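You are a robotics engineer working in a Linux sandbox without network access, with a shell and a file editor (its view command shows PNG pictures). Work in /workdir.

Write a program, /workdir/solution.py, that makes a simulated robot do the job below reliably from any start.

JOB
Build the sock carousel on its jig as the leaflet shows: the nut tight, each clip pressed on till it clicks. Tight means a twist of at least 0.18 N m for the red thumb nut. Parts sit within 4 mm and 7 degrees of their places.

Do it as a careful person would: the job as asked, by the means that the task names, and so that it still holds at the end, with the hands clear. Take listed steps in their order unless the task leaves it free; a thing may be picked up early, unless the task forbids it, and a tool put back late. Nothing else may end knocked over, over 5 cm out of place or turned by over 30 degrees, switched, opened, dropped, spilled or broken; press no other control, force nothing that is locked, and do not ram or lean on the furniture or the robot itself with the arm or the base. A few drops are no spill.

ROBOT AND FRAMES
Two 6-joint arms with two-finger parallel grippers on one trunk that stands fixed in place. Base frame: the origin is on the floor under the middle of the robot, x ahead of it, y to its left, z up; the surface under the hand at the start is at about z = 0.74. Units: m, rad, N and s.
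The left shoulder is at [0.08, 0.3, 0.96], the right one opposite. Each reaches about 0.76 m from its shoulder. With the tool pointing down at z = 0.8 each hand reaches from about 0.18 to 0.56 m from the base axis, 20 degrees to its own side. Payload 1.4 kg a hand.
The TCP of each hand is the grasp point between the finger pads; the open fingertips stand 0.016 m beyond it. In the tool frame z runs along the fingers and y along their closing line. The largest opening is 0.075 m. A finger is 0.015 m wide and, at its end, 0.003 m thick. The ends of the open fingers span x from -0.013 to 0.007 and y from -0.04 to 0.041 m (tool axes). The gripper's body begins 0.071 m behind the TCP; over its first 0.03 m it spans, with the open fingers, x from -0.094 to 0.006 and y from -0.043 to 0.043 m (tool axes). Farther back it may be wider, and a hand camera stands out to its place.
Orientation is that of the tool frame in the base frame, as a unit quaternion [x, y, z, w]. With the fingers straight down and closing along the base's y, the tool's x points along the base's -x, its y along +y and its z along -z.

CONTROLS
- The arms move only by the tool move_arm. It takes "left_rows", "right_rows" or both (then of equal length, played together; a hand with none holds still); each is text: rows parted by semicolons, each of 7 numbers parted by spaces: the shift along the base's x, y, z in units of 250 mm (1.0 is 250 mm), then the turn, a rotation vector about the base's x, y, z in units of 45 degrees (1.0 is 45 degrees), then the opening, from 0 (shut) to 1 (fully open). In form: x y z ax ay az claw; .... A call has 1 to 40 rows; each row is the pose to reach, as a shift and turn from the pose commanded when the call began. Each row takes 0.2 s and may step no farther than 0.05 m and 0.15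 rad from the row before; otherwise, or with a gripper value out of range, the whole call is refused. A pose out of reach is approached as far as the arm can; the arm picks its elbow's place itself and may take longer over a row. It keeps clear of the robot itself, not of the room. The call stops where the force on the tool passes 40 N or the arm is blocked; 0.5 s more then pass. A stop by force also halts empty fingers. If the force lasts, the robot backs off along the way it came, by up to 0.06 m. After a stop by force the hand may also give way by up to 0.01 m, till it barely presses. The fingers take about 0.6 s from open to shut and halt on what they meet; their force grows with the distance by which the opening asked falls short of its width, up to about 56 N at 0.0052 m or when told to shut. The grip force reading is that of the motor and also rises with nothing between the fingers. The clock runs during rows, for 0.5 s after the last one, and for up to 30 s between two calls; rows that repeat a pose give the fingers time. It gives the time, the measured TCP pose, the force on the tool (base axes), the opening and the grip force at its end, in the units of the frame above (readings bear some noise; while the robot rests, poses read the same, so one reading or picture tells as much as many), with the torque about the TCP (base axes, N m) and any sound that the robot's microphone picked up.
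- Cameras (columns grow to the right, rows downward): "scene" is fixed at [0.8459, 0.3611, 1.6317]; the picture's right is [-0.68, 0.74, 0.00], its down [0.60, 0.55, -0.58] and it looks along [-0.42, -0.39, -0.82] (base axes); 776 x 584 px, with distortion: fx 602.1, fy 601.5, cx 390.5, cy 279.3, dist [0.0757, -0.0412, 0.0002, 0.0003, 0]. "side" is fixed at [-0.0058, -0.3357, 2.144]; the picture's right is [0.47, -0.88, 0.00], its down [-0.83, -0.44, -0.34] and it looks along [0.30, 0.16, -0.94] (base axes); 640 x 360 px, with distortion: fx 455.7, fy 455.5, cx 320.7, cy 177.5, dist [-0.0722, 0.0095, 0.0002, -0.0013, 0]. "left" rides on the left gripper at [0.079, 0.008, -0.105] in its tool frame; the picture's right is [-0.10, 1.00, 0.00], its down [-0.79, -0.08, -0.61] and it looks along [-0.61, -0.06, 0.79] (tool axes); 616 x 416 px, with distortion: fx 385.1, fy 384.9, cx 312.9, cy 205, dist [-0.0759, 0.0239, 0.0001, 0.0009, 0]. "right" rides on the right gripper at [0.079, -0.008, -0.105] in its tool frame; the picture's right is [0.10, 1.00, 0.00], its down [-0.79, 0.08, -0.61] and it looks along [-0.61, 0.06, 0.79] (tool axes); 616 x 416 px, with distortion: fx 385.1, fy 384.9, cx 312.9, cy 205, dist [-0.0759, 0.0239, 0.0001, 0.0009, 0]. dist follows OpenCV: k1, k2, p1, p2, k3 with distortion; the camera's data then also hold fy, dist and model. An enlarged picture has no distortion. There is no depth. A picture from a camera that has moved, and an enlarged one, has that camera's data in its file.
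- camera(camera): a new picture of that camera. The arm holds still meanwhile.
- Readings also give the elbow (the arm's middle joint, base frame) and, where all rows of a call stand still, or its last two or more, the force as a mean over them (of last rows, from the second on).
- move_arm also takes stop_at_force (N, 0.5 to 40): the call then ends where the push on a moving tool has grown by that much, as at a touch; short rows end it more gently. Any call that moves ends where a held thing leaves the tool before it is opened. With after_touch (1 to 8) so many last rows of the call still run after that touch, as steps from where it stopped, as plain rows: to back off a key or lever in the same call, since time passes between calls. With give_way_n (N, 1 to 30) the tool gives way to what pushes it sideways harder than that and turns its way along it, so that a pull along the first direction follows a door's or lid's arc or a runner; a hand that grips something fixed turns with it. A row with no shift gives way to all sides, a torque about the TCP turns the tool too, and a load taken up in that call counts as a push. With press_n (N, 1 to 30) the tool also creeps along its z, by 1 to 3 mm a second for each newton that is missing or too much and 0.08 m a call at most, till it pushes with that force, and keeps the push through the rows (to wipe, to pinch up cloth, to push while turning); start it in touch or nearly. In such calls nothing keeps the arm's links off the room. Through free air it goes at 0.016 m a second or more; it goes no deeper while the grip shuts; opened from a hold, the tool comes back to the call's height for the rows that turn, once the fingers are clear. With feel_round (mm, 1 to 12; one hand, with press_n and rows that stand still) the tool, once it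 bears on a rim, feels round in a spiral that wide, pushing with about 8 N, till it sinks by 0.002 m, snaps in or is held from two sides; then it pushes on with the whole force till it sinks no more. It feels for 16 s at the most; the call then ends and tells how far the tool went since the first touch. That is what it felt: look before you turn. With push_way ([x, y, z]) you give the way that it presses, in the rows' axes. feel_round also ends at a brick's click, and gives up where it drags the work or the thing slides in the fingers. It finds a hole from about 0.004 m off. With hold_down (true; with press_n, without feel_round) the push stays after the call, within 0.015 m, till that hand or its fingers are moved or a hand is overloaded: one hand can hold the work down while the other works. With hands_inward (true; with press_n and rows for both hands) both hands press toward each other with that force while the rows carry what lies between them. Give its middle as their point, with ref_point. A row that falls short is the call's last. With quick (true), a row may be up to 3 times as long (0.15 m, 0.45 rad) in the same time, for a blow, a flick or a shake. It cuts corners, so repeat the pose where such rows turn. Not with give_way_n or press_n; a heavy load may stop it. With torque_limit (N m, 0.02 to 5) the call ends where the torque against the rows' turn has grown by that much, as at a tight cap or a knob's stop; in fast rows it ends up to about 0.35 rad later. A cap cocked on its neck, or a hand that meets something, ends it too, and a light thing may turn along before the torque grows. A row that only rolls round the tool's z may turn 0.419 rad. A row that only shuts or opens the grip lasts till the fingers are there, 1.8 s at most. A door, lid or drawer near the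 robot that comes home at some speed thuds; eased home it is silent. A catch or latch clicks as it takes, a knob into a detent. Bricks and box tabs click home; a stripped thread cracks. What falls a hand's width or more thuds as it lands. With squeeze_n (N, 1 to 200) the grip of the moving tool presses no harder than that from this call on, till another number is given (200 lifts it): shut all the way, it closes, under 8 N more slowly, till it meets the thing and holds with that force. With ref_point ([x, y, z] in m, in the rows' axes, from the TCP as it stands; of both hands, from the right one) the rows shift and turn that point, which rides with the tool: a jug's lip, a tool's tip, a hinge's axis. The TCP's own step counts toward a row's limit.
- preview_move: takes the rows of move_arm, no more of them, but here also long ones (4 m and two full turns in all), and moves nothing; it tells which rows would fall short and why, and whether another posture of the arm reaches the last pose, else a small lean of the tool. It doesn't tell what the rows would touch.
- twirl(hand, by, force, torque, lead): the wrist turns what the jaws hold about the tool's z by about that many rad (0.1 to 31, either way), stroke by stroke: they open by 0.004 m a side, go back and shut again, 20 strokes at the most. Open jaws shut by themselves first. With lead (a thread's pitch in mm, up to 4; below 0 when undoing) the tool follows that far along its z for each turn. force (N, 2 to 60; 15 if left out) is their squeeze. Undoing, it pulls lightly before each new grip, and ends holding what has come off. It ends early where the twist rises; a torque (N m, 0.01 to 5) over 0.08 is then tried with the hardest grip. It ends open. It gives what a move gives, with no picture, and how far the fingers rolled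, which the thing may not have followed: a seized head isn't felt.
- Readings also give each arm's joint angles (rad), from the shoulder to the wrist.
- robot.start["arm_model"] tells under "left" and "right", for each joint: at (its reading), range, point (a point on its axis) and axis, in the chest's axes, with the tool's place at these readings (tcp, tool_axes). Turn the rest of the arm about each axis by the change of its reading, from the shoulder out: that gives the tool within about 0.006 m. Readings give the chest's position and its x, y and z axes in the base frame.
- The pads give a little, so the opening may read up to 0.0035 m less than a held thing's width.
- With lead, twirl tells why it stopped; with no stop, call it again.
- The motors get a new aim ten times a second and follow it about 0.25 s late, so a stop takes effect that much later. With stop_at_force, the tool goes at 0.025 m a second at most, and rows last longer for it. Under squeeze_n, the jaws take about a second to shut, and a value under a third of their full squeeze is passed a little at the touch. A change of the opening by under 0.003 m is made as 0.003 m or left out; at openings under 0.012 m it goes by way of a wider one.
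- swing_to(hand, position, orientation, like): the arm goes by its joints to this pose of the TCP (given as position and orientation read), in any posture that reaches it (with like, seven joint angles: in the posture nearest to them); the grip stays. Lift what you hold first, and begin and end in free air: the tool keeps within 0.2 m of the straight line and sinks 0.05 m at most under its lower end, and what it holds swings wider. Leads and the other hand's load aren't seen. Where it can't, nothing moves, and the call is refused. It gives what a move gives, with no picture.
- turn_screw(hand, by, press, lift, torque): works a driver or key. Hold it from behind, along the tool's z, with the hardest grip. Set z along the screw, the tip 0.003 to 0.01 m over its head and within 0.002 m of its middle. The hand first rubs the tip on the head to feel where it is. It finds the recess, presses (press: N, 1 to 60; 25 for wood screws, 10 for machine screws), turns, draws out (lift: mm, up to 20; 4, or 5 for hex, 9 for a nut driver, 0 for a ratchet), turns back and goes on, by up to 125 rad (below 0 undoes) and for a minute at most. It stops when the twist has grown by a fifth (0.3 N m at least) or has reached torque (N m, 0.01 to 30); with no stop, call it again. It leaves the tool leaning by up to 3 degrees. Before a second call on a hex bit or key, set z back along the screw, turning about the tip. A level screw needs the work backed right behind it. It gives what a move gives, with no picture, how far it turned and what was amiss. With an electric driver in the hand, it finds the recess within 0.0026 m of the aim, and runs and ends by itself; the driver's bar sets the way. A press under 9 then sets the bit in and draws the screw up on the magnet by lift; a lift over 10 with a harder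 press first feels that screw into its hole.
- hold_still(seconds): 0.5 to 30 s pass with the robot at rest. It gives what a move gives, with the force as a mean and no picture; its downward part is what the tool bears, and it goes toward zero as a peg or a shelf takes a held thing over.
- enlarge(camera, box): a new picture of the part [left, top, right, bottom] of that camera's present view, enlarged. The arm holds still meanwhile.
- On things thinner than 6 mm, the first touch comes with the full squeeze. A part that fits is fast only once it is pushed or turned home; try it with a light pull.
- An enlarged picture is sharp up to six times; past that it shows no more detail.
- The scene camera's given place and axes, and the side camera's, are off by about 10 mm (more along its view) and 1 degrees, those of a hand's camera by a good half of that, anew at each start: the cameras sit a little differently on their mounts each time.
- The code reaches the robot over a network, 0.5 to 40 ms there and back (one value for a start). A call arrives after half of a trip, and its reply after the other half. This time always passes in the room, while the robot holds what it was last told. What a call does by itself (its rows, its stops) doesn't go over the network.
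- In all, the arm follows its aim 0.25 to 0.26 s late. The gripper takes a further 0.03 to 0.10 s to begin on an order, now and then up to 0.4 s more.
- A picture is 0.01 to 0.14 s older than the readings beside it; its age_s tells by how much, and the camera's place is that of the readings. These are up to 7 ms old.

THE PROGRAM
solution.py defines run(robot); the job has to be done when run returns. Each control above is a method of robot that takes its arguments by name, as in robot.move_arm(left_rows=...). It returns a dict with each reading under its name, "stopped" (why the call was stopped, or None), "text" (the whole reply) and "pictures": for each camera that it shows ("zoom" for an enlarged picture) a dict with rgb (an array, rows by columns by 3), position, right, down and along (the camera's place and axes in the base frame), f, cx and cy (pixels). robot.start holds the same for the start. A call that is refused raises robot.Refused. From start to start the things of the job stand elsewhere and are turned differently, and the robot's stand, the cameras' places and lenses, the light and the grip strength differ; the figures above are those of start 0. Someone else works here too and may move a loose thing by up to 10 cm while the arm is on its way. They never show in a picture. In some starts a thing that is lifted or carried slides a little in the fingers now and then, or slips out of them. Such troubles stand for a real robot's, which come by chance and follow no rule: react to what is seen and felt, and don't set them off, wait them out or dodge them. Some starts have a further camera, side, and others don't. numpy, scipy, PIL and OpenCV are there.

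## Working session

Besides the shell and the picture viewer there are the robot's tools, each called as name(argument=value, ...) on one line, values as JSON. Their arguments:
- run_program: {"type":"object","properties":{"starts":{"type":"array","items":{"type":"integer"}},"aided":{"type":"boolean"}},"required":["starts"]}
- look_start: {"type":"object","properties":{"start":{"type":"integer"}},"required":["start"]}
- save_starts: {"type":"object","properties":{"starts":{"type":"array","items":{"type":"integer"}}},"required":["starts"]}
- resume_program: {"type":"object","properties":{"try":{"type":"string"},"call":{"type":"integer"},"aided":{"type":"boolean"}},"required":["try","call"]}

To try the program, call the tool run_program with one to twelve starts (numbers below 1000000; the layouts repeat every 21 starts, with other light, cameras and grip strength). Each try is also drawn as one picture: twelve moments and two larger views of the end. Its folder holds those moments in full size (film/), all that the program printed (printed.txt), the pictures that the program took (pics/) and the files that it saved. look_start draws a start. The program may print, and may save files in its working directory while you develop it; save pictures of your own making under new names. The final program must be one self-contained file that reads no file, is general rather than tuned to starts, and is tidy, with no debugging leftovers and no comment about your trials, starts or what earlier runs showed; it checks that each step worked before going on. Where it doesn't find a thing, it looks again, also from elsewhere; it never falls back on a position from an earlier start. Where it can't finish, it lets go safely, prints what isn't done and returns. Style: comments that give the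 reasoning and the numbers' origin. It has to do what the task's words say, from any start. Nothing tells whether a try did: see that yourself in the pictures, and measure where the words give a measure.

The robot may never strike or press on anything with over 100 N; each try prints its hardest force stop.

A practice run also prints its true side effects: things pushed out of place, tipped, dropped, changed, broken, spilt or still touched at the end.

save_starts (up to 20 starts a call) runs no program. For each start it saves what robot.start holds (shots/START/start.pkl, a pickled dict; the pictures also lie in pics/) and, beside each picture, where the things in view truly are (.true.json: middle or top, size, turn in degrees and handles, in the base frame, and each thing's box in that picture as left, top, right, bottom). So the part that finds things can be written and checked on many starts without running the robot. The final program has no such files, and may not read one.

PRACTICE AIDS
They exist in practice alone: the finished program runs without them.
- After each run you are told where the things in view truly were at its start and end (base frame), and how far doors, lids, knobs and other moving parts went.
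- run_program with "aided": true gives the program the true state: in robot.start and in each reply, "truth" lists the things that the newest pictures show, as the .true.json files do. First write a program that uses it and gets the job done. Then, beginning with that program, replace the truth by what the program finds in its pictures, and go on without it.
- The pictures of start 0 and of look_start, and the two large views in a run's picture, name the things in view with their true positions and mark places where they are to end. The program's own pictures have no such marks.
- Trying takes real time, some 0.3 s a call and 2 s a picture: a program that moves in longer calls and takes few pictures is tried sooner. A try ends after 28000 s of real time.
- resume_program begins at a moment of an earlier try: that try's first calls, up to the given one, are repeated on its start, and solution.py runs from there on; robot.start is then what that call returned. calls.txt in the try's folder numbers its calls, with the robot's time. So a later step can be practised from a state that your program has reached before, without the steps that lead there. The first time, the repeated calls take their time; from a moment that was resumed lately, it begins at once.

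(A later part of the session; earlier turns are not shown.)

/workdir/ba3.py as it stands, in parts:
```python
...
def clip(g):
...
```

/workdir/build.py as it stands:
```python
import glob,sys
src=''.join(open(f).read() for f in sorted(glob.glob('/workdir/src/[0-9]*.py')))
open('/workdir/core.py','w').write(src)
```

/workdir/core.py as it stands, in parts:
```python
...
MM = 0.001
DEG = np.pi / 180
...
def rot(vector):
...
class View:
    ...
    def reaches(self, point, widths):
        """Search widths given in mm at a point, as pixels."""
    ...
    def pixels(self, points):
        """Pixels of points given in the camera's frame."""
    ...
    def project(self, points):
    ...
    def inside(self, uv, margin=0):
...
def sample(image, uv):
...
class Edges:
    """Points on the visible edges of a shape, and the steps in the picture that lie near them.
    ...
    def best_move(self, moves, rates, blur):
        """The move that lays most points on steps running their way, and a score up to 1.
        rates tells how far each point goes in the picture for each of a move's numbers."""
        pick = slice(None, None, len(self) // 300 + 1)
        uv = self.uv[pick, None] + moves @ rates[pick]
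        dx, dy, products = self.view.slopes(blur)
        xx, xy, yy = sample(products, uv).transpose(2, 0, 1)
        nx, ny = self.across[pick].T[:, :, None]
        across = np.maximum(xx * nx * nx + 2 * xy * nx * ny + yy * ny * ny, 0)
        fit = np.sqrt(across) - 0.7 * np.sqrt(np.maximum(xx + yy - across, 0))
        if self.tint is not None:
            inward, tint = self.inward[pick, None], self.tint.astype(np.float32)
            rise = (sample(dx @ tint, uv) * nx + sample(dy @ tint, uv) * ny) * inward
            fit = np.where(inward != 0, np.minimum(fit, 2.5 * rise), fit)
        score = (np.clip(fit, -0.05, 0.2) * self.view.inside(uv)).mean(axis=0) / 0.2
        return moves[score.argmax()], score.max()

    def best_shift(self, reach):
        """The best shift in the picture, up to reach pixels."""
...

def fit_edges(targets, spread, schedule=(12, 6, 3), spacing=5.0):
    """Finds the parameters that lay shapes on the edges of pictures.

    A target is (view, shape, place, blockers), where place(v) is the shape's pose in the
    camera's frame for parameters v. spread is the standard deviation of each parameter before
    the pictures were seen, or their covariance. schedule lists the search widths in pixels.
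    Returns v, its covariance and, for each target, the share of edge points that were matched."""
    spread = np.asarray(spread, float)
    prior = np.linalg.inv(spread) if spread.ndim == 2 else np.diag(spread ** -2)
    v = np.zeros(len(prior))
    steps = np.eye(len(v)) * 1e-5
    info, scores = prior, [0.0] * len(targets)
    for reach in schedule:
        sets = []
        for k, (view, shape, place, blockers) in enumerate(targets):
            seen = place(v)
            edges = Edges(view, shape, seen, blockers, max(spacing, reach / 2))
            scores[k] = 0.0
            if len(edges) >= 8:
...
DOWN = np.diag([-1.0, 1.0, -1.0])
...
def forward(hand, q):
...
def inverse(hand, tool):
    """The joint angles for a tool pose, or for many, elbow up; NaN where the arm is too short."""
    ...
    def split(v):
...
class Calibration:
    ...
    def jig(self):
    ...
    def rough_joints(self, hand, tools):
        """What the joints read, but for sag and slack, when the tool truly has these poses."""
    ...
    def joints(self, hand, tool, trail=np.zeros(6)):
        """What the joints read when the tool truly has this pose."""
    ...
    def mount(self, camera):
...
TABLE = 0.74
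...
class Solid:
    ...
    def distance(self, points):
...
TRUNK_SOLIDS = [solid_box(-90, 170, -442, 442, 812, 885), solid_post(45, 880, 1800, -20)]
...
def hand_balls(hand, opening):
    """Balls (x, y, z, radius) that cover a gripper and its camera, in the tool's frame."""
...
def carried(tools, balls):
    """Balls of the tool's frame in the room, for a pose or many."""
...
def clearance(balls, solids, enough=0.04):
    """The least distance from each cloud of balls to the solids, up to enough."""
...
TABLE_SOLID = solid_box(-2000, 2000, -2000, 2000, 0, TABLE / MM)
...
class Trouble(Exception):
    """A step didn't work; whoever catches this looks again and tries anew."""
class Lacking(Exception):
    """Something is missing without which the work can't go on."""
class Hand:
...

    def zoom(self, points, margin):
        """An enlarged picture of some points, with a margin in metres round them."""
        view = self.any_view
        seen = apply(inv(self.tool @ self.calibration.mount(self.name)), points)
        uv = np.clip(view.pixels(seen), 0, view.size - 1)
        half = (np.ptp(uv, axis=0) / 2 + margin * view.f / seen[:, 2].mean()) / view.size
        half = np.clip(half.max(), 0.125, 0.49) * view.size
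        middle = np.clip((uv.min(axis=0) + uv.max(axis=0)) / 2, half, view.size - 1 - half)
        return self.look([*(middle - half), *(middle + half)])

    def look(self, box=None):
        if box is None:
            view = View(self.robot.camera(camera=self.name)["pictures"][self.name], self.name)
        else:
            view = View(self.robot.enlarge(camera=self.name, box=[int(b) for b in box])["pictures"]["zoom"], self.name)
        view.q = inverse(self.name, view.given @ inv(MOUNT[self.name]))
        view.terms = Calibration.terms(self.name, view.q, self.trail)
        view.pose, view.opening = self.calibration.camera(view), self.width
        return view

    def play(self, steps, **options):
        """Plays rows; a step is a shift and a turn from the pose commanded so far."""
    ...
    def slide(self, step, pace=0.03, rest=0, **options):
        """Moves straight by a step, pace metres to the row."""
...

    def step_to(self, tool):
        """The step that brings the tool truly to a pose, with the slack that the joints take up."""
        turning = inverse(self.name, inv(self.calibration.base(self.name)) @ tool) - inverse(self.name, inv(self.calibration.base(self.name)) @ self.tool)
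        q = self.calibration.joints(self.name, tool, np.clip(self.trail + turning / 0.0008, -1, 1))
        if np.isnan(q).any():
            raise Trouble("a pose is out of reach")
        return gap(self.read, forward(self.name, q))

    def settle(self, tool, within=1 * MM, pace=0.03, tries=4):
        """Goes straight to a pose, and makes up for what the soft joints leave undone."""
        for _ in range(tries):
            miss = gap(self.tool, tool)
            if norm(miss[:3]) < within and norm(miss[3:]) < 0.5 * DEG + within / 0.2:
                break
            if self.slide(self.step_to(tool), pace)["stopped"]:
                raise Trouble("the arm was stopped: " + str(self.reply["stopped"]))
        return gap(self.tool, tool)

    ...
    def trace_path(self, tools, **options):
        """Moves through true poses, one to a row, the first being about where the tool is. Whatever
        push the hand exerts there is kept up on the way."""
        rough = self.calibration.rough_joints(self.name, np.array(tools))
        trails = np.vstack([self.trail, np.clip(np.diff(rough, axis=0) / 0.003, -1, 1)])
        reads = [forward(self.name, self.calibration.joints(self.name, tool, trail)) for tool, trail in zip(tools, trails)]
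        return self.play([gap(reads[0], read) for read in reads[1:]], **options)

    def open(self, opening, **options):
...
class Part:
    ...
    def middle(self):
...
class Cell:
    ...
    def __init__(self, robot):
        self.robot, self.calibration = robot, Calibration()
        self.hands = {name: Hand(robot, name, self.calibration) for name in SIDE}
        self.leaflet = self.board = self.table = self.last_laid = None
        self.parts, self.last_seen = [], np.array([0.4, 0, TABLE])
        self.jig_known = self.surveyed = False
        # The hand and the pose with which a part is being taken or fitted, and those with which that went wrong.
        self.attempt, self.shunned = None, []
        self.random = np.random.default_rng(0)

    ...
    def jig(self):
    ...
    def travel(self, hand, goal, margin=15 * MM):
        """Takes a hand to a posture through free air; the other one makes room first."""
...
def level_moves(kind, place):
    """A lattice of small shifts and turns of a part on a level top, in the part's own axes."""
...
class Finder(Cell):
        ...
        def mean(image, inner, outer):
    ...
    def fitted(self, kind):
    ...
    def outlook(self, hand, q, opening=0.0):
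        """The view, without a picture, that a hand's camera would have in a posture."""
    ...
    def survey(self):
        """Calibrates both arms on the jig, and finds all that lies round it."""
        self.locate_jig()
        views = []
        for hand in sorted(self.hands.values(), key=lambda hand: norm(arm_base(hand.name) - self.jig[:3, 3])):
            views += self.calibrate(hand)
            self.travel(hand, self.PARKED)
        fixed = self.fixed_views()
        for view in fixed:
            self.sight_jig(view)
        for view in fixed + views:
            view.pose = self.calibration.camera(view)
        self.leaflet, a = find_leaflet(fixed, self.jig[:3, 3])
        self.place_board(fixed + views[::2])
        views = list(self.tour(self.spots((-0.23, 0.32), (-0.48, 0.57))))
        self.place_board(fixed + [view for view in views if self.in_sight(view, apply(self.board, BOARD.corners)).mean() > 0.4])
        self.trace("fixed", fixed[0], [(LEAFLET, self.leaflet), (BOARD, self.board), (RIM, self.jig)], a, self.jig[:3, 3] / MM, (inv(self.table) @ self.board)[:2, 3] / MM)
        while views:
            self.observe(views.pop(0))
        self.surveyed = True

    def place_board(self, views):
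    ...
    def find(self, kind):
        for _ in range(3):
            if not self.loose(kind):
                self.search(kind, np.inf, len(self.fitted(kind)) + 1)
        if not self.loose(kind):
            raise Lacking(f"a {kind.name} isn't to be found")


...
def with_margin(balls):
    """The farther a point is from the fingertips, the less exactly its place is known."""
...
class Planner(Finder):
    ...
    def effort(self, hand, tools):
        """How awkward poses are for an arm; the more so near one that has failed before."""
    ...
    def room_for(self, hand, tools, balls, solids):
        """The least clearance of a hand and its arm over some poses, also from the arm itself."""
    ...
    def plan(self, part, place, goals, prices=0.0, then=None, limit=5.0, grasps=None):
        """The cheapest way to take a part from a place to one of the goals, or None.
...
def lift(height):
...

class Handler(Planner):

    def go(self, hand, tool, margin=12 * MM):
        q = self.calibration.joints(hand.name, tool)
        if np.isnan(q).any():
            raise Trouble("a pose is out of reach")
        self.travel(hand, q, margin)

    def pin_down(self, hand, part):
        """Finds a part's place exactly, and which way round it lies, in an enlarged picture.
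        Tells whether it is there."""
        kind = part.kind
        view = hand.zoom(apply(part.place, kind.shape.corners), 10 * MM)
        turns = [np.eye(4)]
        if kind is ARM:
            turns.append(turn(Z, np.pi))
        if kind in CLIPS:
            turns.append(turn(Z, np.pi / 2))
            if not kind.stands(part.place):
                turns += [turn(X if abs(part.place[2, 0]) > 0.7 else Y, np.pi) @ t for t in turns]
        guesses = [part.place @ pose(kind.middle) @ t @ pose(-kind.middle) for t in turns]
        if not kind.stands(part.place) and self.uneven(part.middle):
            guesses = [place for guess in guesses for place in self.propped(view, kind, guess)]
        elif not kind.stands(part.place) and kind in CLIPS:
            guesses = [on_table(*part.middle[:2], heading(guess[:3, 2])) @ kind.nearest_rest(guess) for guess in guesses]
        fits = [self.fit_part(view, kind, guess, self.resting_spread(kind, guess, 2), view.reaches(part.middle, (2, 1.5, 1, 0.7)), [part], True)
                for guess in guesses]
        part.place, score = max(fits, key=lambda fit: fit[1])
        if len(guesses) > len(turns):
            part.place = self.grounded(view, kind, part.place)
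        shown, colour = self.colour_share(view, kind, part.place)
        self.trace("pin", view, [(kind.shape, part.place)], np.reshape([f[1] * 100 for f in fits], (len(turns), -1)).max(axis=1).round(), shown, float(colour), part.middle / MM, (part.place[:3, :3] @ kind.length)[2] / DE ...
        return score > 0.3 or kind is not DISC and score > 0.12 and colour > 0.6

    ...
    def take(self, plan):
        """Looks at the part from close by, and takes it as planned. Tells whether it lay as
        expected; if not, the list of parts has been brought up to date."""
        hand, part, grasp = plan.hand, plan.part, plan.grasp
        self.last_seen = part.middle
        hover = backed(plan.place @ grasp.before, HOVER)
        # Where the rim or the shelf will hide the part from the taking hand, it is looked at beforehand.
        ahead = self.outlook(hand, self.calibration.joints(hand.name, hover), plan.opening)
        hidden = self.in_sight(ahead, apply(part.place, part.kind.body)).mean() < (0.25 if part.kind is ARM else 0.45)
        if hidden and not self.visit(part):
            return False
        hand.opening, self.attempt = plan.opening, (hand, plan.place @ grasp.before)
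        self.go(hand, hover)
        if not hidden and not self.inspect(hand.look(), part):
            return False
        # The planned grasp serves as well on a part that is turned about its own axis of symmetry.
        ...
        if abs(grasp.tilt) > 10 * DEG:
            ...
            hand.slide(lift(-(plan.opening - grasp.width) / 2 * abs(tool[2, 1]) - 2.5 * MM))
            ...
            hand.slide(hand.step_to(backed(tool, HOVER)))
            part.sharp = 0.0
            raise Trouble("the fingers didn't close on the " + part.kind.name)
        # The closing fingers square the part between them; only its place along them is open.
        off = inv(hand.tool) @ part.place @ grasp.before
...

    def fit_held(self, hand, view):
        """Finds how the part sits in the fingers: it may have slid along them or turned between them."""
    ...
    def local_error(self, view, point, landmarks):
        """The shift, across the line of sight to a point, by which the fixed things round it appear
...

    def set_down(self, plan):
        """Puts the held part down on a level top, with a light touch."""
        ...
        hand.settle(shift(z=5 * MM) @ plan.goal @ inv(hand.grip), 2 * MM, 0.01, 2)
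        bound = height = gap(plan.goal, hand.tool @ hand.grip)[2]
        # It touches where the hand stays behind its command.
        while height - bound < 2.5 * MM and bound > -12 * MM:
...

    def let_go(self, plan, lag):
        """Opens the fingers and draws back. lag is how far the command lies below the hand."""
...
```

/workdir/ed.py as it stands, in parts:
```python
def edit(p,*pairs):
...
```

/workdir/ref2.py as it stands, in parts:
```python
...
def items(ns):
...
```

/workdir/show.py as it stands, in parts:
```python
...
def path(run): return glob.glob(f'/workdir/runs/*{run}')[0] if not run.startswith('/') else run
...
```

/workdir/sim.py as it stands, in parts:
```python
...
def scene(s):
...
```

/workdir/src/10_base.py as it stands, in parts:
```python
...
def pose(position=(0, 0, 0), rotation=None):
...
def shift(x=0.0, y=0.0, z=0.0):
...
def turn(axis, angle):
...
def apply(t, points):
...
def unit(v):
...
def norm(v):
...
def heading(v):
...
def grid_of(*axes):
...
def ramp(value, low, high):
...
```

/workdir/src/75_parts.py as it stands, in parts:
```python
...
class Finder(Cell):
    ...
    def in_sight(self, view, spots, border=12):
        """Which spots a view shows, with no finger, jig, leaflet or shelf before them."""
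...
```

```bash
cd /workdir && cat ed.py sim.py | head -80; python - <<'E'
import sys
sys.path.insert(0,'/workdir')
from ed import edit
edit('75_parts',(('''            # An arm's two ends differ''','''        total, eye ='''),'''            # An arm's two ends differ in little else than the hole, which is darker than all round it by
            # 0.7 or more; a peg's shaded side is so by 0.55 at most.
            points = apply(place, np.array([(x, y, ARM_TOP) for x, y in ((0, 0), (6, 0), (-6, 0), (0, 5.3), (0, -5.3))]) * MM)
            if place[2, 2] < 0.8 or not self.in_sight(view, points, 2).all():
                return 0.0
            light = sample(view.tones, view.project(points)[:, None])[:, 0, 0]
            return 0.2 * float(ramp(light[1:].min() - light[0], 0.45, 0.75)) - 0.1
'''))
E
grep -n "two ends differ" -A9 src/75_parts.py
```

```text
def edit(p,*pairs):
    p='/workdir/src/'+p+'.py';s=open(p).read()
    for a,b in pairs:
        if isinstance(a,tuple):
            i=s.index(a[0]);j=s.index(a[1],i) if a[1] else len(s);s=s[:i]+b+s[j:]
        else:
            assert s.count(a)==1,(p,a,s.count(a));s=s.replace(a,b)
    open(p,'w').write(s)
# offline planning test on true layouts
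from dev import *
import rec,sys,time
Cell.trace=lambda *a:None
def scene(s):
    c=rec.relink(pickle.load(open('/workdir/scenes.pkl','rb'))[s]);c.last_laid=None;return c
def desc(p):
    g=p.grasp;r=f"[{g.swivel/DEG:.0f},{g.tilt/DEG:.0f}]" if g.swivel or g.tilt else '[end]' if g.width>.04 else '[peg]' if g.width<.006 else ''
    return f"{p.hand.name[0]}{p.cost:.1f}{r}"+('' if p.final else '>')
def fit_all(c,kind):
    for p in c.loose(kind):
        p.place=c.vacant(ARM,c.slots())[0] if kind is ARM else c.vacant(kind,c.pegs(kind))[0] if kind in CLIPS else c.on_stud(12 if kind is DISC else 24)[0];p.fitted=True
def simulate(c,s):
    out=[];t0=time.time();bad=0
    for kind in KINDS:
        o=[];n=0
        while c.loose(kind) and n<22:
            n+=1
            plan=(c.choose_arm() if kind is ARM else c.choose_clip(kind) if kind in CLIPS else c.plan_for(c.loose(kind)[0],c.on_stud(HEAD_TOP if kind is DISC else STUD_TOP))) or c.make_room(kind)
            if plan is None: break
            o.append(('' if plan.part.kind is kind else 'N')+desc(plan));plan.part.place=plan.goal;plan.part.fitted=plan.final;c.last_laid=plan.part
            if kind is NUT and plan.final: plan.part.place=shift(z=-.009)@plan.goal
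        for p in c.loose(kind): o.append(f"FAIL({p.middle[0]:.3f},{p.middle[1]:.3f},{p.middle[2]:.3f} {heading(p.place[:3,:3]@kind.length)/DEG:.0f})");bad+=1
        fit_all(c,kind);out.append(kind.name[:1]+' '+' '.join(x for x in o if '[' in x or 'N' in x or 'F' in x or float(x[1:4])>1.2)+f' ({n})')
    print(s,f'bad {bad} {time.time()-t0:.0f}s',' | '.join(out),flush=True)
if __name__=='__main__':
    for s in map(int,sys.argv[1:]): simulate(scene(s),s)
82:            # An arm's two ends differ in little else than the hole, which is darker than all round it by
83-            # 0.7 or more; a peg's shaded side is so by 0.55 at most.
84-            points = apply(place, np.array([(x, y, ARM_TOP) for x, y in ((0, 0), (6, 0), (-6, 0), (0, 5.3), (0, -5.3))]) * MM)
85-            if place[2, 2] < 0.8 or not self.in_sight(view, points, 2).all():
86-                return 0.0
87-            light = sample(view.tones, view.project(points)[:, None])[:, 0, 0]
88-            return 0.2 * float(ramp(light[1:].min() - light[0], 0.45, 0.75)) - 0.1
89-        total, eye = 0.0, unit(apply(inv(place), view.pose[:3, 3]) - kind.middle)
90-        for normal, across, sign in ((X, Y, -1), (Y, X, 1)) if kind in CLIPS else ():
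91-            # A clip's flat faces are plain, while its sides show the gap between the jaws.
```

```bash
cd /workdir && python build.py && cat > p1.py <<'E'
from sim import *
c=scene(18)
print(c.jig[:3,3],c.board[:3,3])
for p in c.parts:
    if p.middle[0]<.24: print(p.kind.name,p.middle,heading(p.place[:3,:3]@p.kind.length)/DEG)
R=np.array([rot(np.array([np.cos(az),np.sin(az),0])*po)@rot(Z*yw)@DOWN for po in np.array([0,12,24,36,48,60])*DEG for az in (np.arange(0,360,20)*DEG if po else [0]) for yw in np.arange(0,360,15)*DEG])
solids=[TABLE_SOLID]+TRUNK_SOLIDS
for y in (-.13,-.2,-.3,-.36,-.4,-.43):
  row=[]
  for x in (.13,.15,.16,.17,.18,.19,.2,.21):
    best=(9,)
    for h in c.hands.values():
        B=with_margin(hand_balls(h.name,0));T=np.tile(np.eye(4),(len(R),1,1));T[:,:3,:3]=R
        P=carried(T,B[B[:,2]>-.02]);low=P[np.arange(len(R)),P[...,2].argmin(1)]
        T[:,:3,3]=np.array([x,y,TABLE+3*MM])-low[:,:3]
        e=c.effort(h,T);ok=np.flatnonzero(np.isfinite(e))
        if not len(ok): continue
        ok=ok[clearance(carried(T[ok],B),solids,MM)>0]
        for k in ok[np.argsort(e[ok])][:30]:
            if c.room_for(h,[T[k]],B,solids)>0: best=min(best,(e[k],h.name[0],R[k][:,2]));break
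    row.append('   -   ' if best[0]==9 else f'{best[1]}{best[0]:.1f}/{np.arccos(-best[2][2])/DEG:2.0f}')
  print(y,row)
E
OMP_NUM_THREADS=1 python p1.py
```

```text
[ 0.365 -0.1    0.82 ] [ 0.343 -0.389  0.74 ]
arm [0.227 0.423 0.75 ] -3.0
clamp disc [0.232 0.059 0.746] 35.0
thumb nut [0.187 0.261 0.748] -128.0
yellow clip [ 0.199 -0.31   0.746] 33.0
yellow clip [ 0.234 -0.292  0.746] 133.0
yellow clip [ 0.175 -0.397  0.746] 97.0
blue clip [ 0.18  -0.132  0.747] 160.0
blue clip [ 0.233 -0.466  0.749] 0.7199519154841152
-0.13 ['r0.0/60', 'l0.0/48', 'l0.0/48', 'l0.0/48', 'l0.0/36', 'l0.0/24', 'l0.0/24', 'l0.0/12']
-0.2 ['r0.0/60', 'l0.0/60', 'l0.0/60', 'l0.0/48', 'l0.0/48', 'l0.0/36', 'l0.0/36', 'l0.0/24']
-0.3 ['r0.0/60', 'r0.0/48', 'r0.0/36', 'r0.0/36', 'l0.0/60', 'l0.0/60', 'l0.0/48', 'l0.0/48']
-0.36 ['r0.0/60', 'r0.0/48', 'r0.0/36', 'r0.0/36', 'r0.0/36', 'r0.0/24', 'r0.0/24', 'l0.0/60']
-0.4 ['r0.0/60', 'r0.0/48', 'r0.0/36', 'r0.0/36', 'r0.0/24', 'r0.0/24', 'r0.0/24', 'r0.0/60']
-0.43 ['r0.0/36', 'r0.0/36', 'r0.0/24', 'r0.0/24', 'r0.0/12', 'r0.0/12', 'r0.0/60', 'r0.0/36']
```

```bash
cd /workdir && cat > q4.py <<'E'
import glob,re,collections,numpy as np
N=collections.defaultdict(list);lev=[];aft=[];arm=[]
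for f in sorted(glob.glob('runs/027_*/trace.txt')):
    kind=None;taps=[];
    for l in open(f):
        w=l.split()
        if len(w)<2: continue
        if w[1]=='step': kind=w[2]
        if w[1]=='tap': taps.append(l)
        if w[1] in('target','push','step','TROUBLE') and taps:
            ok=w[1]=='push' or (kind in('arm','clamp') and len(taps)<12)
            N[kind].append(len(taps) if ok else -len(taps))
            if kind in('yellow','blue'): lev.append((float(taps[0].split(']')[2].split()[0]),ok))
            taps=[]
        if w[1]=='after': aft.append([float(x) for x in re.findall(r'-?\d+\.?\d*',l.split('after')[1].replace('float64','').replace('float32',''))])
        if w[1]=='arm' : arm.append([float(x) for x in re.findall(r'-?\d+\.?\d*',l.split('arm')[1])])
for k,v in N.items(): print(k,sorted(collections.Counter(v).items()))
lev=np.array(lev);P=[0,2,10,25,50,75,90,98,100]
print('level ok',np.percentile(lev[lev[:,1]>0,0],P).round(1),'bad',np.sort(lev[lev[:,1]==0,0]).round(1))
aft=np.array(aft);print('after',len(aft))
for j,n in enumerate('s0 s90 x y z rx ry rz shown col'.split()): print(n,np.percentile(aft[:,j],P).round(2))
print('diff',np.percentile(aft[:,0]-aft[:,1],P).round(1))
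arm=np.array(arm)
for j,n in enumerate('score col x y yaw'.split()): print(n,np.percentile(arm[:,j],P).round(2))
E
python q4.py
```

```text
arm [(-12, 12), (1, 36), (2, 6), (3, 1), (4, 5), (5, 2), (6, 2), (7, 3), (8, 1), (11, 3)]
thumb [(-8, 1), (-7, 1), (-5, 2), (-2, 2), (-1, 5)]
yellow [(-12, 33), (2, 17), (3, 8), (4, 4), (5, 4), (6, 1), (7, 1), (8, 2), (9, 2), (10, 1), (11, 3), (12, 1)]
blue [(-12, 37), (2, 16), (3, 5), (4, 4), (5, 5), (6, 6), (7, 8), (8, 1), (9, 2), (10, 4), (12, 1)]
level ok [-9.  -6.1 -3.2 -0.3  1.6  2.8  3.8  4.9  5.2] bad [-5.9 -5.9 -5.5 -5.3 -5.  -4.4 -4.  -4.  -3.4 -3.1 -2.9 -2.6 -2.6 -2.6
 -2.2 -2.  -1.9 -1.2 -1.1 -1.  -0.9 -0.9 -0.7 -0.7 -0.6 -0.5 -0.4 -0.1
 -0.1 -0.1  0.1  0.5  0.5  0.6  0.7  0.7  0.8  0.9  0.9  0.9  1.   1.
  1.   1.1  1.3  1.4  1.5  1.6  1.7  1.8  1.9  2.   2.1  2.1  2.3  2.4
  2.5  2.6  2.8  2.8  3.   3.1  3.1  3.5  3.5  3.7  3.7  4.   4.2  4.3]
after 71
s0 [33.1  36.1  40.3  43.65 48.2  63.75 72.5  85.14 89.  ]
s90 [ 9.9  11.74 12.7  14.75 18.5  20.1  24.6  28.42 31.  ]
x [-4.2  -3.4  -2.   -1.15 -0.2   0.8   2.1   3.34  3.8 ]
y [-6.9  -4.44 -2.1  -1.2   0.4   2.1   4.2   6.24  6.9 ]
z [-2.7  -1.48 -0.6   1.85  3.4   5.3   6.3   7.42  7.9 ]
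rx [-2.2  -1.54 -0.7  -0.4  -0.2   0.1   0.3   0.68  0.9 ]
ry [-2.2  -1.56 -0.8  -0.4   0.2   0.5   0.8   1.82  2.9 ]
rz [-4.3  -2.22 -1.4  -0.7   0.    0.9   1.5   1.92  2.6 ]
shown [1. 1. 1. 1. 1. 1. 1. 1. 1.]
col [0.65 0.73 0.79 0.85 0.95 1.   1.   1.   1.  ]
diff [14.6 15.1 20.7 24.4 29.8 46.3 58.5 62.  70.5]
score [0.24 0.26 0.32 0.39 0.45 0.51 0.57 0.63 0.68]
col [0.65 0.85 0.88 0.92 0.98 0.98 1.   1.   1.  ]
x [-4.   -2.35 -1.68 -1.2  -0.4   0.2   1.    1.5   1.7 ]
y [-5.5  -2.72 -1.98 -1.5  -0.4   0.45  1.28  2.1   2.5 ]
yaw [-3.7  -3.05 -0.88 -0.4  -0.1   0.4   1.1   3.65  7.2 ]
```

```bash
cd /workdir && grep -n "search_edges\|best_move\|best_shift\|local_error\|landmarks" src/*.py | cut -c1-170; cat src/50_find.py | sed -n 1,80p
```

```text
src/30_view.py:157:    def best_move(self, moves, rates, blur):
src/30_view.py:174:    def best_shift(self, reach):
src/30_view.py:178:        return self.best_move(grid_of(steps, steps), np.tile(np.eye(2), (len(self), 1, 1)), coarse)
src/30_view.py:181:def search_edges(view, shape, place, blockers, moves, step):
src/30_view.py:188:    return edges.best_move(moves, rates, max(1, round(0.6 * step * view.f / norm(seen[:3, 3]))))
src/70_cell.py:143:        offset, _ = Edges(view, shape, seen, spacing=3).best_shift(28)
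src/70_cell.py:158:            offset, _ = Edges(view, RIM, seen, blockers).best_shift(int(min(3.5 * doubt, 130)))
src/70_cell.py:165:            scores = [Edges(view, hub, seen @ turn(Z, a), blockers, 2.5).best_shift(3)[1] for a in turns]
src/75_parts.py:69:            centre = centre @ twist(search_edges(*target, level_moves(kind, guess), 1.5 * MM)[0])
src/75_parts.py:73:            centre = centre @ twist(search_edges(*target, np.outer(np.arange(-14, 15) * MM, np.r_[kind.length, 0, 0, 0]), MM)[0])
src/75_parts.py:312:    def close_up(self, points, landmarks=None):
src/75_parts.py:321:            return (8 * self.in_sight(view, points).mean() + (landmarks is not None and self.in_sight(view, landmarks).mean())
src/85_handle.py:127:            other = fit(moved(turned, search_edges(view, kind.shape, lambda x: own @ moved(turned, x), blockers, slides, MM)[0]))
src/85_handle.py:133:    def local_error(self, view, point, landmarks):
src/85_handle.py:137:        blockers = [self.blockers(view, [p for p in self.parts if p.place is place]) for _, place in landmarks]
src/85_handle.py:141:                    for (shape, place), blocked in zip(landmarks, blockers)]
src/85_handle.py:145:        start, _ = search_edges(*targets(0)[int(np.argmax(counts > 0.3 * counts.max()))], grid_of(steps, steps), 0.5 * MM)
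src/85_handle.py:148:        self.trace("target", view, [(shape, pose(across @ (start + x)) @ place) for shape, place in landmarks], round(counts @ scores / max(counts.su
src/85_handle.py:153:    def aim(self, plan, entry, landmarks, height):
src/85_handle.py:162:        error, covariance = self.local_error(view, top, landmarks)
src/85_handle.py:214:    def seat(self, plan, entry, travel, landmarks, height=7 * MM, feel=0.0):
src/85_handle.py:219:            goal, doubt = self.aim(plan, entry, landmarks, height + 4 * MM * attempt)
src/90_build.py:20:    def landmarks(self):
src/90_build.py:64:        view.pose = pose(-self.local_error(view, self.jig[:3, 3], [(RIM, self.jig)])[0]) @ view.pose
src/90_build.py:108:        self.finish(plan, self.seat(plan, PIN_TOP * MM, PIN_TOP * MM, self.landmarks()))
src/90_build.py:119:        self.finish(plan, self.seat(plan, entry, entry, self.landmarks()))
src/90_build.py:154:            stud = plan.goal[:3, 3] + self.local_error(view, plan.goal[:3, 3], disc)[0] - 1.5 * MM * Z
src/90_build.py:251:        lag = self.seat(plan, entry, 6.3 * MM, self.landmarks()[1:], 18 * MM, 0.55 * kind.high[0])


# ---------------------------------------------------------------- finding the fixed things

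def find_rim(view):
    """The likeliest middle of the jig in a view, and a score that is near 1 for a clear sight.

    Seen from above at its height, the jig is a wooden ring round a grey hub."""
    cell = 4 * MM
    xs, ys = np.arange(0, 1.0, cell), np.arange(-0.8, 0.8, cell)
    uv = view.project(grid_of(xs, ys, [JIG_TOP])).reshape(len(xs), len(ys), 2)
    _, red, yellow = (sample(view.tones, np.clip(uv, -9, 9999)) - view.balance()).transpose(2, 0, 1)
    # Wood is yellower than it is red; the floor's tiles are the other way round.
    wood = np.clip((yellow - 0.08) / 0.12, 0, 1) * np.clip((yellow - 0.75 * red) / 0.06, 0, 1) * (red > 0.02)
    wood = (wood * view.inside(uv)).astype(np.float32)
    radius = np.hypot(*np.mgrid[-42:43, -42:43]) * cell / MM

    def share(inner, outer):
        ring = ((radius >= inner) & (radius < outer)).astype(np.float32)
        return cv2.filter2D(wood, -1, ring / ring.sum(), borderType=cv2.BORDER_CONSTANT)

    score = share(40, 125) * (1 - share(0, 24)) * (1 - share(133, 160))
    i, j = np.unravel_index(score.argmax(), score.shape)
    return np.array([xs[i], ys[j], JIG_TOP]), float(score[i, j])


def outline_scores(view, corners, places, blur):
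    """How well a flat outline lies on a picture's edges, for each place (x, y, heading)."""
    image = cv2.GaussianBlur(view.tones, (0, 0), blur)
    dx, dy = (cv2.Sobel(image, -1, *d) * blur / 4 for d in ((1, 0), (0, 1)))
    sides = np.roll(corners, -1, axis=0) - corners
    points = (corners[:, None] + np.linspace(0.06, 0.94, 8)[:, None] * sides[:, None]).reshape(-1, 3)
    ahead = points + np.repeat(sides, 8, axis=0) * 0.01
    scores = []
    for some in np.array_split(places, len(places) // 5000 + 1):
        c, s = np.cos(some[:, 2:]), np.sin(some[:, 2:])
        uv, further = (view.project(np.stack([some[:, :1] + c * p[:, 0] - s * p[:, 1], some[:, 1:2] + s * p[:, 0] + c * p[:, 1],
                                              0 * c + p[:, 2]], -1)) for p in (points, ahead))
        tx, ty = ((further - uv) / np.linalg.norm(further - uv, axis=2, keepdims=True)).transpose(2, 0, 1)[..., None]
        gx, gy = sample(dx, np.clip(uv, -9, 9999)), sample(dy, np.clip(uv, -9, 9999))
        fit = np.linalg.norm(gx * ty - gy * tx, axis=2) - 2 * np.linalg.norm(gx * tx + gy * ty, axis=2)
        scores.append((np.clip(fit / 0.12, 0, 1) * view.inside(uv, 3)).mean(axis=1))
    return np.concatenate(scores)


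def on_table(x, y, yaw):
    return pose((x, y, TABLE), rot(Z * yaw))


def find_flat(views, shape, corners, places):
    """The pose on the table, among places, at which the outline of a big flat thing fits best."""
    scores = sum(outline_scores(v, corners + TABLE * Z, places, 2.5) for v in views)
    guess = on_table(*places[scores.argmax()])
    # Each camera's own error counts as a further shift of the thing in its view.
    targets = [(v, shape, lambda x, v=v, k=k: inv(v.pose) @ nudge(guess, np.r_[x[:2] + x[3 + 2 * k:5 + 2 * k], 0, 0, 0, x[2]]), ())
               for k, v in enumerate(views)]
    x, _, matched = fit_edges(targets, [0.01, 0.01, 0.05] + [s for v in views for s in [MM if v.camera in MOUNT else 8 * MM] * 2], (10, 6, 3))
    return nudge(guess, np.r_[x[:2], 0, 0, 0, x[2]]), max(matched)


def round_jig(jig, distances, bearings, turns):
    """Places at these distances and bearings from the jig, turned from their bearing by turns."""
    d, bearing, off = grid_of(distances, bearings, turns).T
    return np.c_[jig[0] + d * np.cos(bearing), jig[1] + d * np.sin(bearing), bearing + off]


def find_leaflet(views, jig):
    """The leaflet stands beyond the jig and faces the robot."""
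    corners = apply(shift(z=8 * MM) @ LEAFLET_LEAN, np.array([(0, -210, 0), (0, 210, 0), (0, 210, 305), (0, -210, 305)]) * MM)
    places = round_jig(jig, np.arange(0.17, 0.42, 0.008), np.arange(-70, 71, 2) * DEG, np.arange(-36, 37, 2) * DEG)
    return find_flat(views, LEAFLET, corners, places)


def find_board(views, jig):
    """The peg board lies beside the jig, with a long side toward it."""
    corners = np.array([(-145, -64, 10), (145, -64, 10), (145, 64, 10), (-145, 64, 10)]) * MM
    places = round_jig(jig, np.arange(0.2, 0.4, 0.008), np.arange(-160, -19, 1.6) * DEG, np.arange(60, 121, 3) * DEG)
    return find_flat(views, BOARD, corners, places)
```

```bash
cd /workdir && for s in 22 23 25 26 29 30 32; do grep " stroke " runs/027_start$s/trace.txt | tail -1 | cut -c1-60; grep " twist " runs/027_start$s/trace.txt | awk '{printf "%s ", $0}' | sed 's/twist//g; s/None//g' | cut -c1-330; echo; done
python - <<'E'
import sys
sys.path.insert(0,'/workdir')
from ed import edit
edit('30_view',
(('    def best_move(self','        pick = slice'),'''    def rate_moves(self, moves, rates, blur):
        """How well each move lays the points on steps running their way, as a score up to 1.
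        rates tells how far each point goes in the picture for each of a move's numbers."""
'''),
('''        score = (np.clip(fit, -0.05, 0.2) * self.view.inside(uv)).mean(axis=0) / 0.2
        return moves[score.argmax()], score.max()
''','''        return (np.clip(fit, -0.05, 0.2) * self.view.inside(uv)).mean(axis=0) / 0.2
'''),
(('    def best_shift(self','def fit_edges'),'''    def best_shift(self, reach):
        """The best shift in the picture, up to reach pixels, and its score."""
        coarse = max(1, int(reach / 20))
        moves = grid_of(*[np.arange(-reach, reach + 1, coarse)] * 2)
        scores = self.rate_moves(moves, np.tile(np.eye(2), (len(self), 1, 1)), coarse)
        return moves[scores.argmax()], scores.max()


def search_edges(targets, moves, step):
    """The best of a lattice of small moves, step metres apart, where a fit might stick half way.
    The targets are as for fit_edges."""
    scores, blur = -1e-6 * np.abs(moves).sum(axis=1), None
    for view, shape, place, blockers in targets:
        seen = place(np.zeros(moves.shape[1]))
        edges = Edges(view, shape, seen, blockers, 2.5)
        if len(edges) >= 8:
            blur = blur or max(1, round(0.6 * step * view.f / norm(apply(seen, edges.points).mean(axis=0))))
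            rates = np.stack([view.pixels(apply(place(s), edges.points)) - edges.uv for s in np.eye(moves.shape[1]) * 1e-5], 1) * 1e5
            scores = scores + len(edges) * edges.rate_moves(moves, rates, blur)
    return moves[scores.argmax()]


'''),
('def fit_edges(targets, spread, schedule=(12, 6, 3), spacing=5.0):','def fit_edges(targets, spread, schedule=(12, 6, 3), spacing=5.0, start=None):'),
('    v = np.zeros(len(prior))\n','    v = np.zeros(len(prior)) if start is None else start\n'))
edit('75_parts',
('search_edges(*target, level_moves(kind, guess), 1.5 * MM)[0])','search_edges([target], level_moves(kind, guess), 1.5 * MM))'),
('search_edges(*target, np.outer(np.arange(-14, 15) * MM, np.r_[kind.length, 0, 0, 0]), MM)[0])','search_edges([target], np.outer(np.arange(-14, 15) * MM, np.r_[kind.length, 0, 0, 0]), MM))'),
('        self.surveyed = True\n','        self.hub, self.surveyed = self.jig, True\n'),
('''        raise Lacking(f"a {kind.name} isn't to be found")''','''        raise Lacking(f"no further {kind.name} is to be found")'''))
edit('70_cell',
('self.leaflet = self.board = self.table = self.last_laid = None','self.leaflet = self.board = self.table = self.hub = self.last_laid = None'),
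('self.jig_known = self.surveyed = False','self.jig_known = self.surveyed = self.tight = False'),
('        self.attempt, self.shunned = None, []\n','        self.attempt, self.shunned, self.fumbles = None, [], 0\n'))
edit('60_hand',
(('    def zoom(self','    def look(self'),'''    def frame(self, points, margin):
        """The part of the camera's picture that shows some points, with a margin in metres round them."""
        view = self.any_view
        seen = apply(inv(self.tool @ self.calibration.mount(self.name)), points)
        uv = np.clip(view.pixels(seen), 0, view.size - 1)
        half = (np.ptp(uv, axis=0) / 2 + margin * view.f / seen[:, 2].mean()) / view.size
        half = np.clip(half.max(), 0.125, 0.49) * view.size
        middle = np.clip((uv.min(axis=0) + uv.max(axis=0)) / 2, half, view.size - 1 - half)
        return [*(middle - half), *(middle + half)]

    def zoom(self, points, margin):
        return self.look(self.frame(points, margin))

'''),
('''        view.q = inverse(self.name, view.given @ inv(MOUNT[self.name]))
''','''        q = inverse(self.name, view.given @ inv(MOUNT[self.name]))
        view.q = self.q if np.isnan(q).any() else q
'''),
('''        reads = [forward(self.name, self.calibration.joints(self.name, tool, trail)) for tool, trail in zip(tools, trails)]
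''','''        reads = [forward(self.name, self.joints_for(tool, trail)) for tool, trail in zip(tools, trails)]
'''),
(('    def step_to(self','    def settle(self'),'''    def joints_for(self, tool, trail=np.zeros(6)):
        q = self.calibration.joints(self.name, tool, trail)
        if np.isnan(q).any():
            raise Trouble("a pose is out of reach")
        return q

    def step_to(self, tool):
        """The step that brings the tool truly to a pose, with the slack that the joints take up."""
        here, there = self.calibration.rough_joints(self.name, np.array([self.tool, tool]))
        return gap(self.read, forward(self.name, self.joints_for(tool, np.clip(self.trail + np.nan_to_num(there - here) / 0.0008, -1, 1))))

'''))
edit('85_handle',
(('    def go(self','    def pin_down'),'''    def go(self, hand, tool):
        self.travel(hand, hand.joints_for(tool), 12 * MM)

'''),
('ahead = self.outlook(hand, self.calibration.joints(hand.name, hover), plan.opening)','ahead = self.outlook(hand, hand.joints_for(hover), plan.opening)'),
('search_edges(view, kind.shape, lambda x: own @ moved(turned, x), blockers, slides, MM)[0]))','search_edges([(view, kind.shape, lambda x: own @ moved(turned, x), blockers)], slides, MM)))'),
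('''            part.sharp = 0.0
            raise Trouble("the fingers didn't close on the " + part.kind.name)
''','''            part.sharp, self.fumbles = 0.0, self.fumbles + 1
            raise Trouble("the fingers didn't close on the " + part.kind.name)
        self.fumbles = 0
'''),
('''class Handler(Planner):
''','''def likeliest(doubt, levels, misses, play):
    """Where to try a hole on its pin next, and at what height it will touch. doubt is the covariance
    of the aim; levels and misses are the heights and places at which it has landed so far."""
    spots = grid_of(*[np.arange(-6, 6.1, 0.25) * MM] * 2)
    # The height at which it touches settles what the picture left open along its line of sight.
    gain = doubt[:2, 2] / (doubt[2, 2] + (0.6 * MM) ** 2) * bool(levels)
    level = np.percentile(levels, 75) if levels else 0.0
    off = spots - gain * level
    belief = (1 + np.einsum("ij,jk,ik->i", off, np.linalg.inv(doubt[:2, :2] - np.outer(gain, doubt[:2, 2])), off) / 4) ** -3
    for miss in misses:
        belief *= 1 - 0.8 * np.exp(-((spots - miss) ** 2).sum(axis=1) / (2 * play ** 2))
    return spots[cv2.GaussianBlur(belief.reshape(49, 49), (0, 0), 1.25 * play / (0.25 * MM)).argmax()], level


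class Handler(Planner):
'''),
(('    def local_error(self','    def set_down(self'),'''    def ridden(self, motion, place):
        """A place on the hub once that has moved. Till the nut is tight, the arms only follow their pins."""
        moved = motion @ place
        return moved if self.tight else pose(moved[:3, 3], place[:3, :3])

    def follow_hub(self, view, point, radius=35 * MM):
        """The hub has about 2 mm and 4 degrees of play each way in the jig, and every tap moves it. This
        finds it anew, from what lies within a radius of a point in a picture, and moves all that is fitted
        along. Returns its motion, the shift by which everything appears off from this posture, and
        whether enough was seen."""
        eye, centre = inv(view.pose), pose(self.hub[:3, 3])

        def motion(x):
            return centre @ shift(*x[3:5]) @ turn(Z, x[5]) @ inv(centre)

        targets = [(view, part.kind.shape, lambda x, place=part.place: eye @ pose(x[:3]) @ self.ridden(motion(x), place), self.blockers(view, [part]))
                   for part in self.parts if part.fitted and min(solid.distance(point) for solid in part.solids()) < radius]
        if radius and not self.fitted(NUT):
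            targets.append((view, HUB, lambda x: eye @ pose(x[:3]) @ motion(x) @ self.hub, self.blockers(view)))
        rim = (view, RIM, lambda x: eye @ pose(x[:3]) @ self.jig, self.blockers(view))
        steps, out = np.arange(-4, 4.1, 0.5) * MM, (point - centre[:3, 3]) * [1, 1, 0]
        if self.tight and norm(out) > 40 * MM:
            moves = grid_of(steps, np.arange(-10 * DEG, 10 * DEG, 0.5 * MM / norm(out))) @ [np.r_[unit(out), 0, 0, 0], np.eye(6)[5]]
        else:
            moves = grid_of(steps, steps, [0], [0], [0], np.arange(-4, 5, 2) * DEG * (not self.fitted(DISC)))
        # The calibration is good to about 1 mm over the jig, and to 0.5 mm in height.
        x, _, scores = fit_edges(targets + [rim], [1.2 * MM, 1.2 * MM, 0.5 * MM, 0.7 * MM, 0.7 * MM, 4 * DEG],
                                 [max(r, 4) for r in view.reaches(point, (1.5, 1.2))], 4.0, search_edges(targets or [rim], moves, 0.5 * MM))
        counts = np.array([len(Edges(view, shape, place(x), blockers)) for _, shape, place, blockers in targets or [rim]])
        seen = counts @ scores[:len(counts)] > 0.18 * counts.sum() + 5
        self.trace("target", view, [(shape, view.pose @ place(x)) for _, shape, place, _ in targets + [rim]], round(counts @ scores[:len(counts)] / max(counts.sum(), 1), 2), counts.sum(), x / ([MM] * 5 + [DEG]), gap(self.jig, self.hub)[[0, 1, 5]] / [MM, MM, DEG])
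        x = x * seen
        self.hub = motion(x) @ self.hub
        for part in self.parts:
            part.place = self.ridden(motion(x), part.place) if part.fitted else part.place
        return motion(x), x[:3], seen

    def aim(self, plan, entry, height):
        """Brings the held part's hole to a height over its pin, whose top is entry above the part's
        goal. Returns the goal as seen from there, and the covariance of what the picture leaves open."""
        hand = plan.hand
        for _ in range(3):
            hand.settle(shift(z=entry + height + 9 * MM) @ plan.goal @ inv(hand.grip), 3 * MM, 0.01, 1)
            hand.slide(hand.step_to(shift(z=entry + height) @ plan.goal @ inv(hand.grip)), 5 * MM)
            top = plan.goal[:3, 3] + entry * Z
            view = hand.zoom(np.array([top, apply(hand.tool, PAD)]), (35 if self.fitted(DISC) else 25) * MM)
            self.fit_held(hand, view)
            motion, error, seen = self.follow_hub(view, top)
            plan.goal = self.ridden(motion, plan.goal)
            # A part that has turned in the fingers, or a pin that has moved far, is looked at again.
            if norm(apply(motion, top) - top) < 5 * MM and norm(gap(plan.goal, hand.tool @ hand.grip)[3:5]) < 5 * DEG:
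                ray = unit(top - view.pose[:3, 3])
                return pose(error) @ plan.goal, ((0.7 if seen else 1.7) * MM) ** 2 * np.eye(3) + (2.5 * MM) ** 2 * np.outer(ray, ray)
        raise Trouble(f"the {plan.part.kind.name} can't be lined up")

    def tap_on(self, hand, goal, doubt, entry, travel, first=None):
        """Taps the part on the pin till it sinks. Each move ends about 1 mm off at random, and a part
        that is pressed on the pin's top sticks there; so it is lifted between taps, and each tap
        goes where the hole is likeliest after the misses so far. travel is how far it sinks freely;
        first, if given, is a spot beside the hole at which to feel for the pin's height.
        Returns how far the command then lies below the hand, or None if it didn't go on."""
        top, enough = shift(z=entry) @ goal, travel - min(4.5 * MM, 0.45 * travel)
        here, idle = gap(top, hand.tool @ hand.grip), hand.force[2]
        # bound is where the command so far would bring the part in free air.
        bound, upright, depth, levels, misses = here[:3].copy(), -here[3:], 5.5 * MM, [], []
        for _ in range(8):
            spot, level = likeliest(doubt, levels, misses, 0.6 * MM)
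            feeling = first is not None and not levels
            over = np.r_[np.r_[first if feeling else spot, level + 5 * MM] - bound, upright]
            step = over + lift(-5 * MM - depth)
            hand.play([over * [0, 0, 1, 0, 0, 0] if levels else over / 2, over, step, step])
            bound, upright = bound + step[:3], 0 * upright
            landed, push = gap(top, hand.tool @ hand.grip), hand.force[2] - idle
            self.trace("tap", None, (first if feeling else spot) / MM, landed[:2] / MM, landed[2] / MM, push)
            height = landed[2]
            if height < level - 0.8 * MM and not feeling or push < 1.5:
                # Follow it down for as long as it goes.
                while height > level - travel + 1.5 * MM:
                    more = np.clip((height - level + travel) / 2 + 2 * MM, 4 * MM, 6 * MM)
                    hand.slide(lift(-more), rest=1)
                    bound[2] -= more
                    before, height = height, gap(top, hand.tool @ hand.grip)[2]
                    self.trace("more", None, gap(top, hand.tool @ hand.grip)[:2] / MM, height / MM, hand.force[2] - idle)
                    if before - height < 0.4 * more:
                        break
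                if height < level - enough and not feeling:
                    return height - bound[2]
            levels.append(height)
            misses.append(landed[:2])
            bound[:2] += 0.4 * (landed[:2] - bound[:2])
            # The arm gives about 1 mm for each newton, and a tap is to push with about 4 N.
            depth = np.clip(depth + 0.3 * (4 - push) * MM, 4 * MM, 8 * MM)
            if feeling and height < -4.5 * MM:
                break
        hand.slide(lift(max(*levels, 0) + 15 * MM - bound[2]))
        return None

    def seat(self, plan, entry, travel, height=7 * MM, feel=0.0):
        """Puts the held part's hole over its pin. Returns how far the command then lies below the hand."""
        hand = plan.hand
        self.go(hand, shift(z=entry + height + 9 * MM) @ plan.goal @ inv(hand.grip))
        for attempt in range(4):
            goal, doubt = self.aim(plan, entry, height + 4 * MM * (attempt % 3))
            lag = self.tap_on(hand, goal, doubt, entry, travel, (rot(Z * 2.1 * attempt) @ X * feel)[:2] if feel else None)
            if lag is not None:
                return lag
        raise Trouble(f"the {plan.part.kind.name} doesn't go on")

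    def touch_down(self, hand, goal, lag):
        """Lowers the held part on its goal till the hand stays behind its command by lag or more. Returns by how much."""
        bound = height = gap(goal, hand.tool @ hand.grip)[2]
        while height - bound < lag and bound > -15 * MM:
            more = max(height, 0) + 1 * MM + lag - (height - bound)
            hand.slide(lift(-more), 4 * MM, rest=1)
            bound, height = bound - more, gap(goal, hand.tool @ hand.grip)[2]
        return height - bound

'''),
(('''        bound = height = gap(plan.goal, hand.tool @ hand.grip)[2]
        # It touches''','    def let_go'),'''        lag = self.touch_down(hand, plan.goal, 2.5 * MM)
        self.trace("set", None, gap(plan.goal, hand.tool @ hand.grip) / ([MM] * 3 + [DEG] * 3), lag / MM, hand.force)
        self.let_go(plan, lag)

'''))
E
```

```text
329 stroke 6.1 -42 [-1.9 -2.1  0.4 -0.6  0.5  0. ] [ 1.  -0.
330  -45 [ 5. -9. 22.] 26.3  331  -49 [  5. -18.  21.] 26.3  332  -52 [ 1. -7. 23.] 26.3  333  -56 [  4. -15.  27.] 26.3  334  -59 [  5. -14.  38.] 26.3  335  -63 [-5. -2. 31.] 26.3  336  -66 [ 0. -3. 36.] 26.3  

314 stroke 5.5 -144 [ 1.1  0.7  0.7  0.6  0.7 -0. ] [-0.2  0
315  -147 [11. -5. 16.] 25.1  316  -151 [  7. -19.  20.] 25.1  317  -154 [14. -4. 25.] 25.1  318  -158 [ 7. -7. 30.] 25.1  319  -161 [ 8. -4. 31.] 25.1  320  -165 [  7. -19.  33.] 25.1  321  -168 [ 13. -12.  35.] 25.1  322  -172 [ 10. -25.  34.] 25.1  323  -175 [  4. -29.  38.] 25.1  

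301 stroke 6.1 -67 [-1.5  0.9 -0.5 -0.1  0.3  0. ] [3.  0.  
302  -70 [-5.  0.  2.] 25.0  303  -74 [ 8.  2. 19.] 25.0  304  -77 [ 9. 16. 28.] 25.0  305  -81 [ 9. -8. 25.] 25.0  306  -84 [10.  1. 31.] 25.0  307  -88 [17. 15. 31.] 25.0  308  -91 [ 8. -3. 34.] 25.0  309  -95 [20.  9. 36.] 25.0  310  -98 [21.  2. 41.] 25.0  

302 stroke 6.1 -69 [-1.  -0.3  0.8  0.1  0.4  0. ] [ 3.3 -1.
303  -72 [ -5. -11.  15.] 25.1  304  -76 [ -5. -10.  25.] 25.1  305  -79 [-8. -9. 25.] 25.1  306  -83 [-18. -13.  27.] 25.1  307  -86 [-8. -9. 28.] 25.1  308  -90 [-12. -10.  28.] 25.1  309  -93 [-13.   3.  37.] 25.1  310  -97 [-24.  -3.  42.] 25.1  

385 stroke 5.5 -142 [-1.   1.  -0.4 -0.1  0.2 -0. ] [-0.8 -0
386  -146 [ 3. -2. 17.] 25.1  387  -149 [ 4.  3. 21.] 25.0  388  -153 [ 3.  2. 24.] 25.0  389  -156 [ 3.  7. 25.] 25.0  390  -160 [ 0.  1. 29.] 25.0  391  -163 [-4.  7. 31.] 25.0  392  -167 [-7.  8. 34.] 25.0  393  -170 [-16.   4.  34.] 25.0  394  -174 [-19.   9.  38.] 25.0  395  -177 [-16.  15.  39.] 25.0  

528 stroke 6.0 -1 [ 1.2  1.   0.3 -0.  -0.   0. ] [ 2.7 -1.9
516  -85 [ 8. -5. 16.] 25.2  517  -88 [ 0. -8. 20.] 25.2  518  -92 [ 1.  6. 25.] 25.0  519  -95 [ 2.  0. 28.] 25.0  520  -99 [10.  1. 28.] 25.0  521  -102 [ 1. -9. 32.] 25.0  522  -106 [ 3. -1. 36.] 25.0  529  -5 [ 4. -2.  1.] 25.6  530  -8 [ 4.  3. 12.] 25.6  531  -12 [1. 3. 4.] 25.2  532  -15 [-5.  0. 33.] 25.0  533  -19 [-1. 

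313 stroke 5.5 -138 [-0.4  3.3 -1.3  0.2  0.7 -0. ] [-1.5  1
314  -142 [  3. -10.  13.] 25.1  315  -145 [  4. -10.  20.] 25.1  316  -149 [12.  1. 21.] 25.1  317  -152 [12.  2. 25.] 25.1  318  -156 [ 6. -4. 28.] 25.1  319  -159 [  1. -11.  33.] 24.9  320  -163 [ 2. -2. 34.] 25.1  
```

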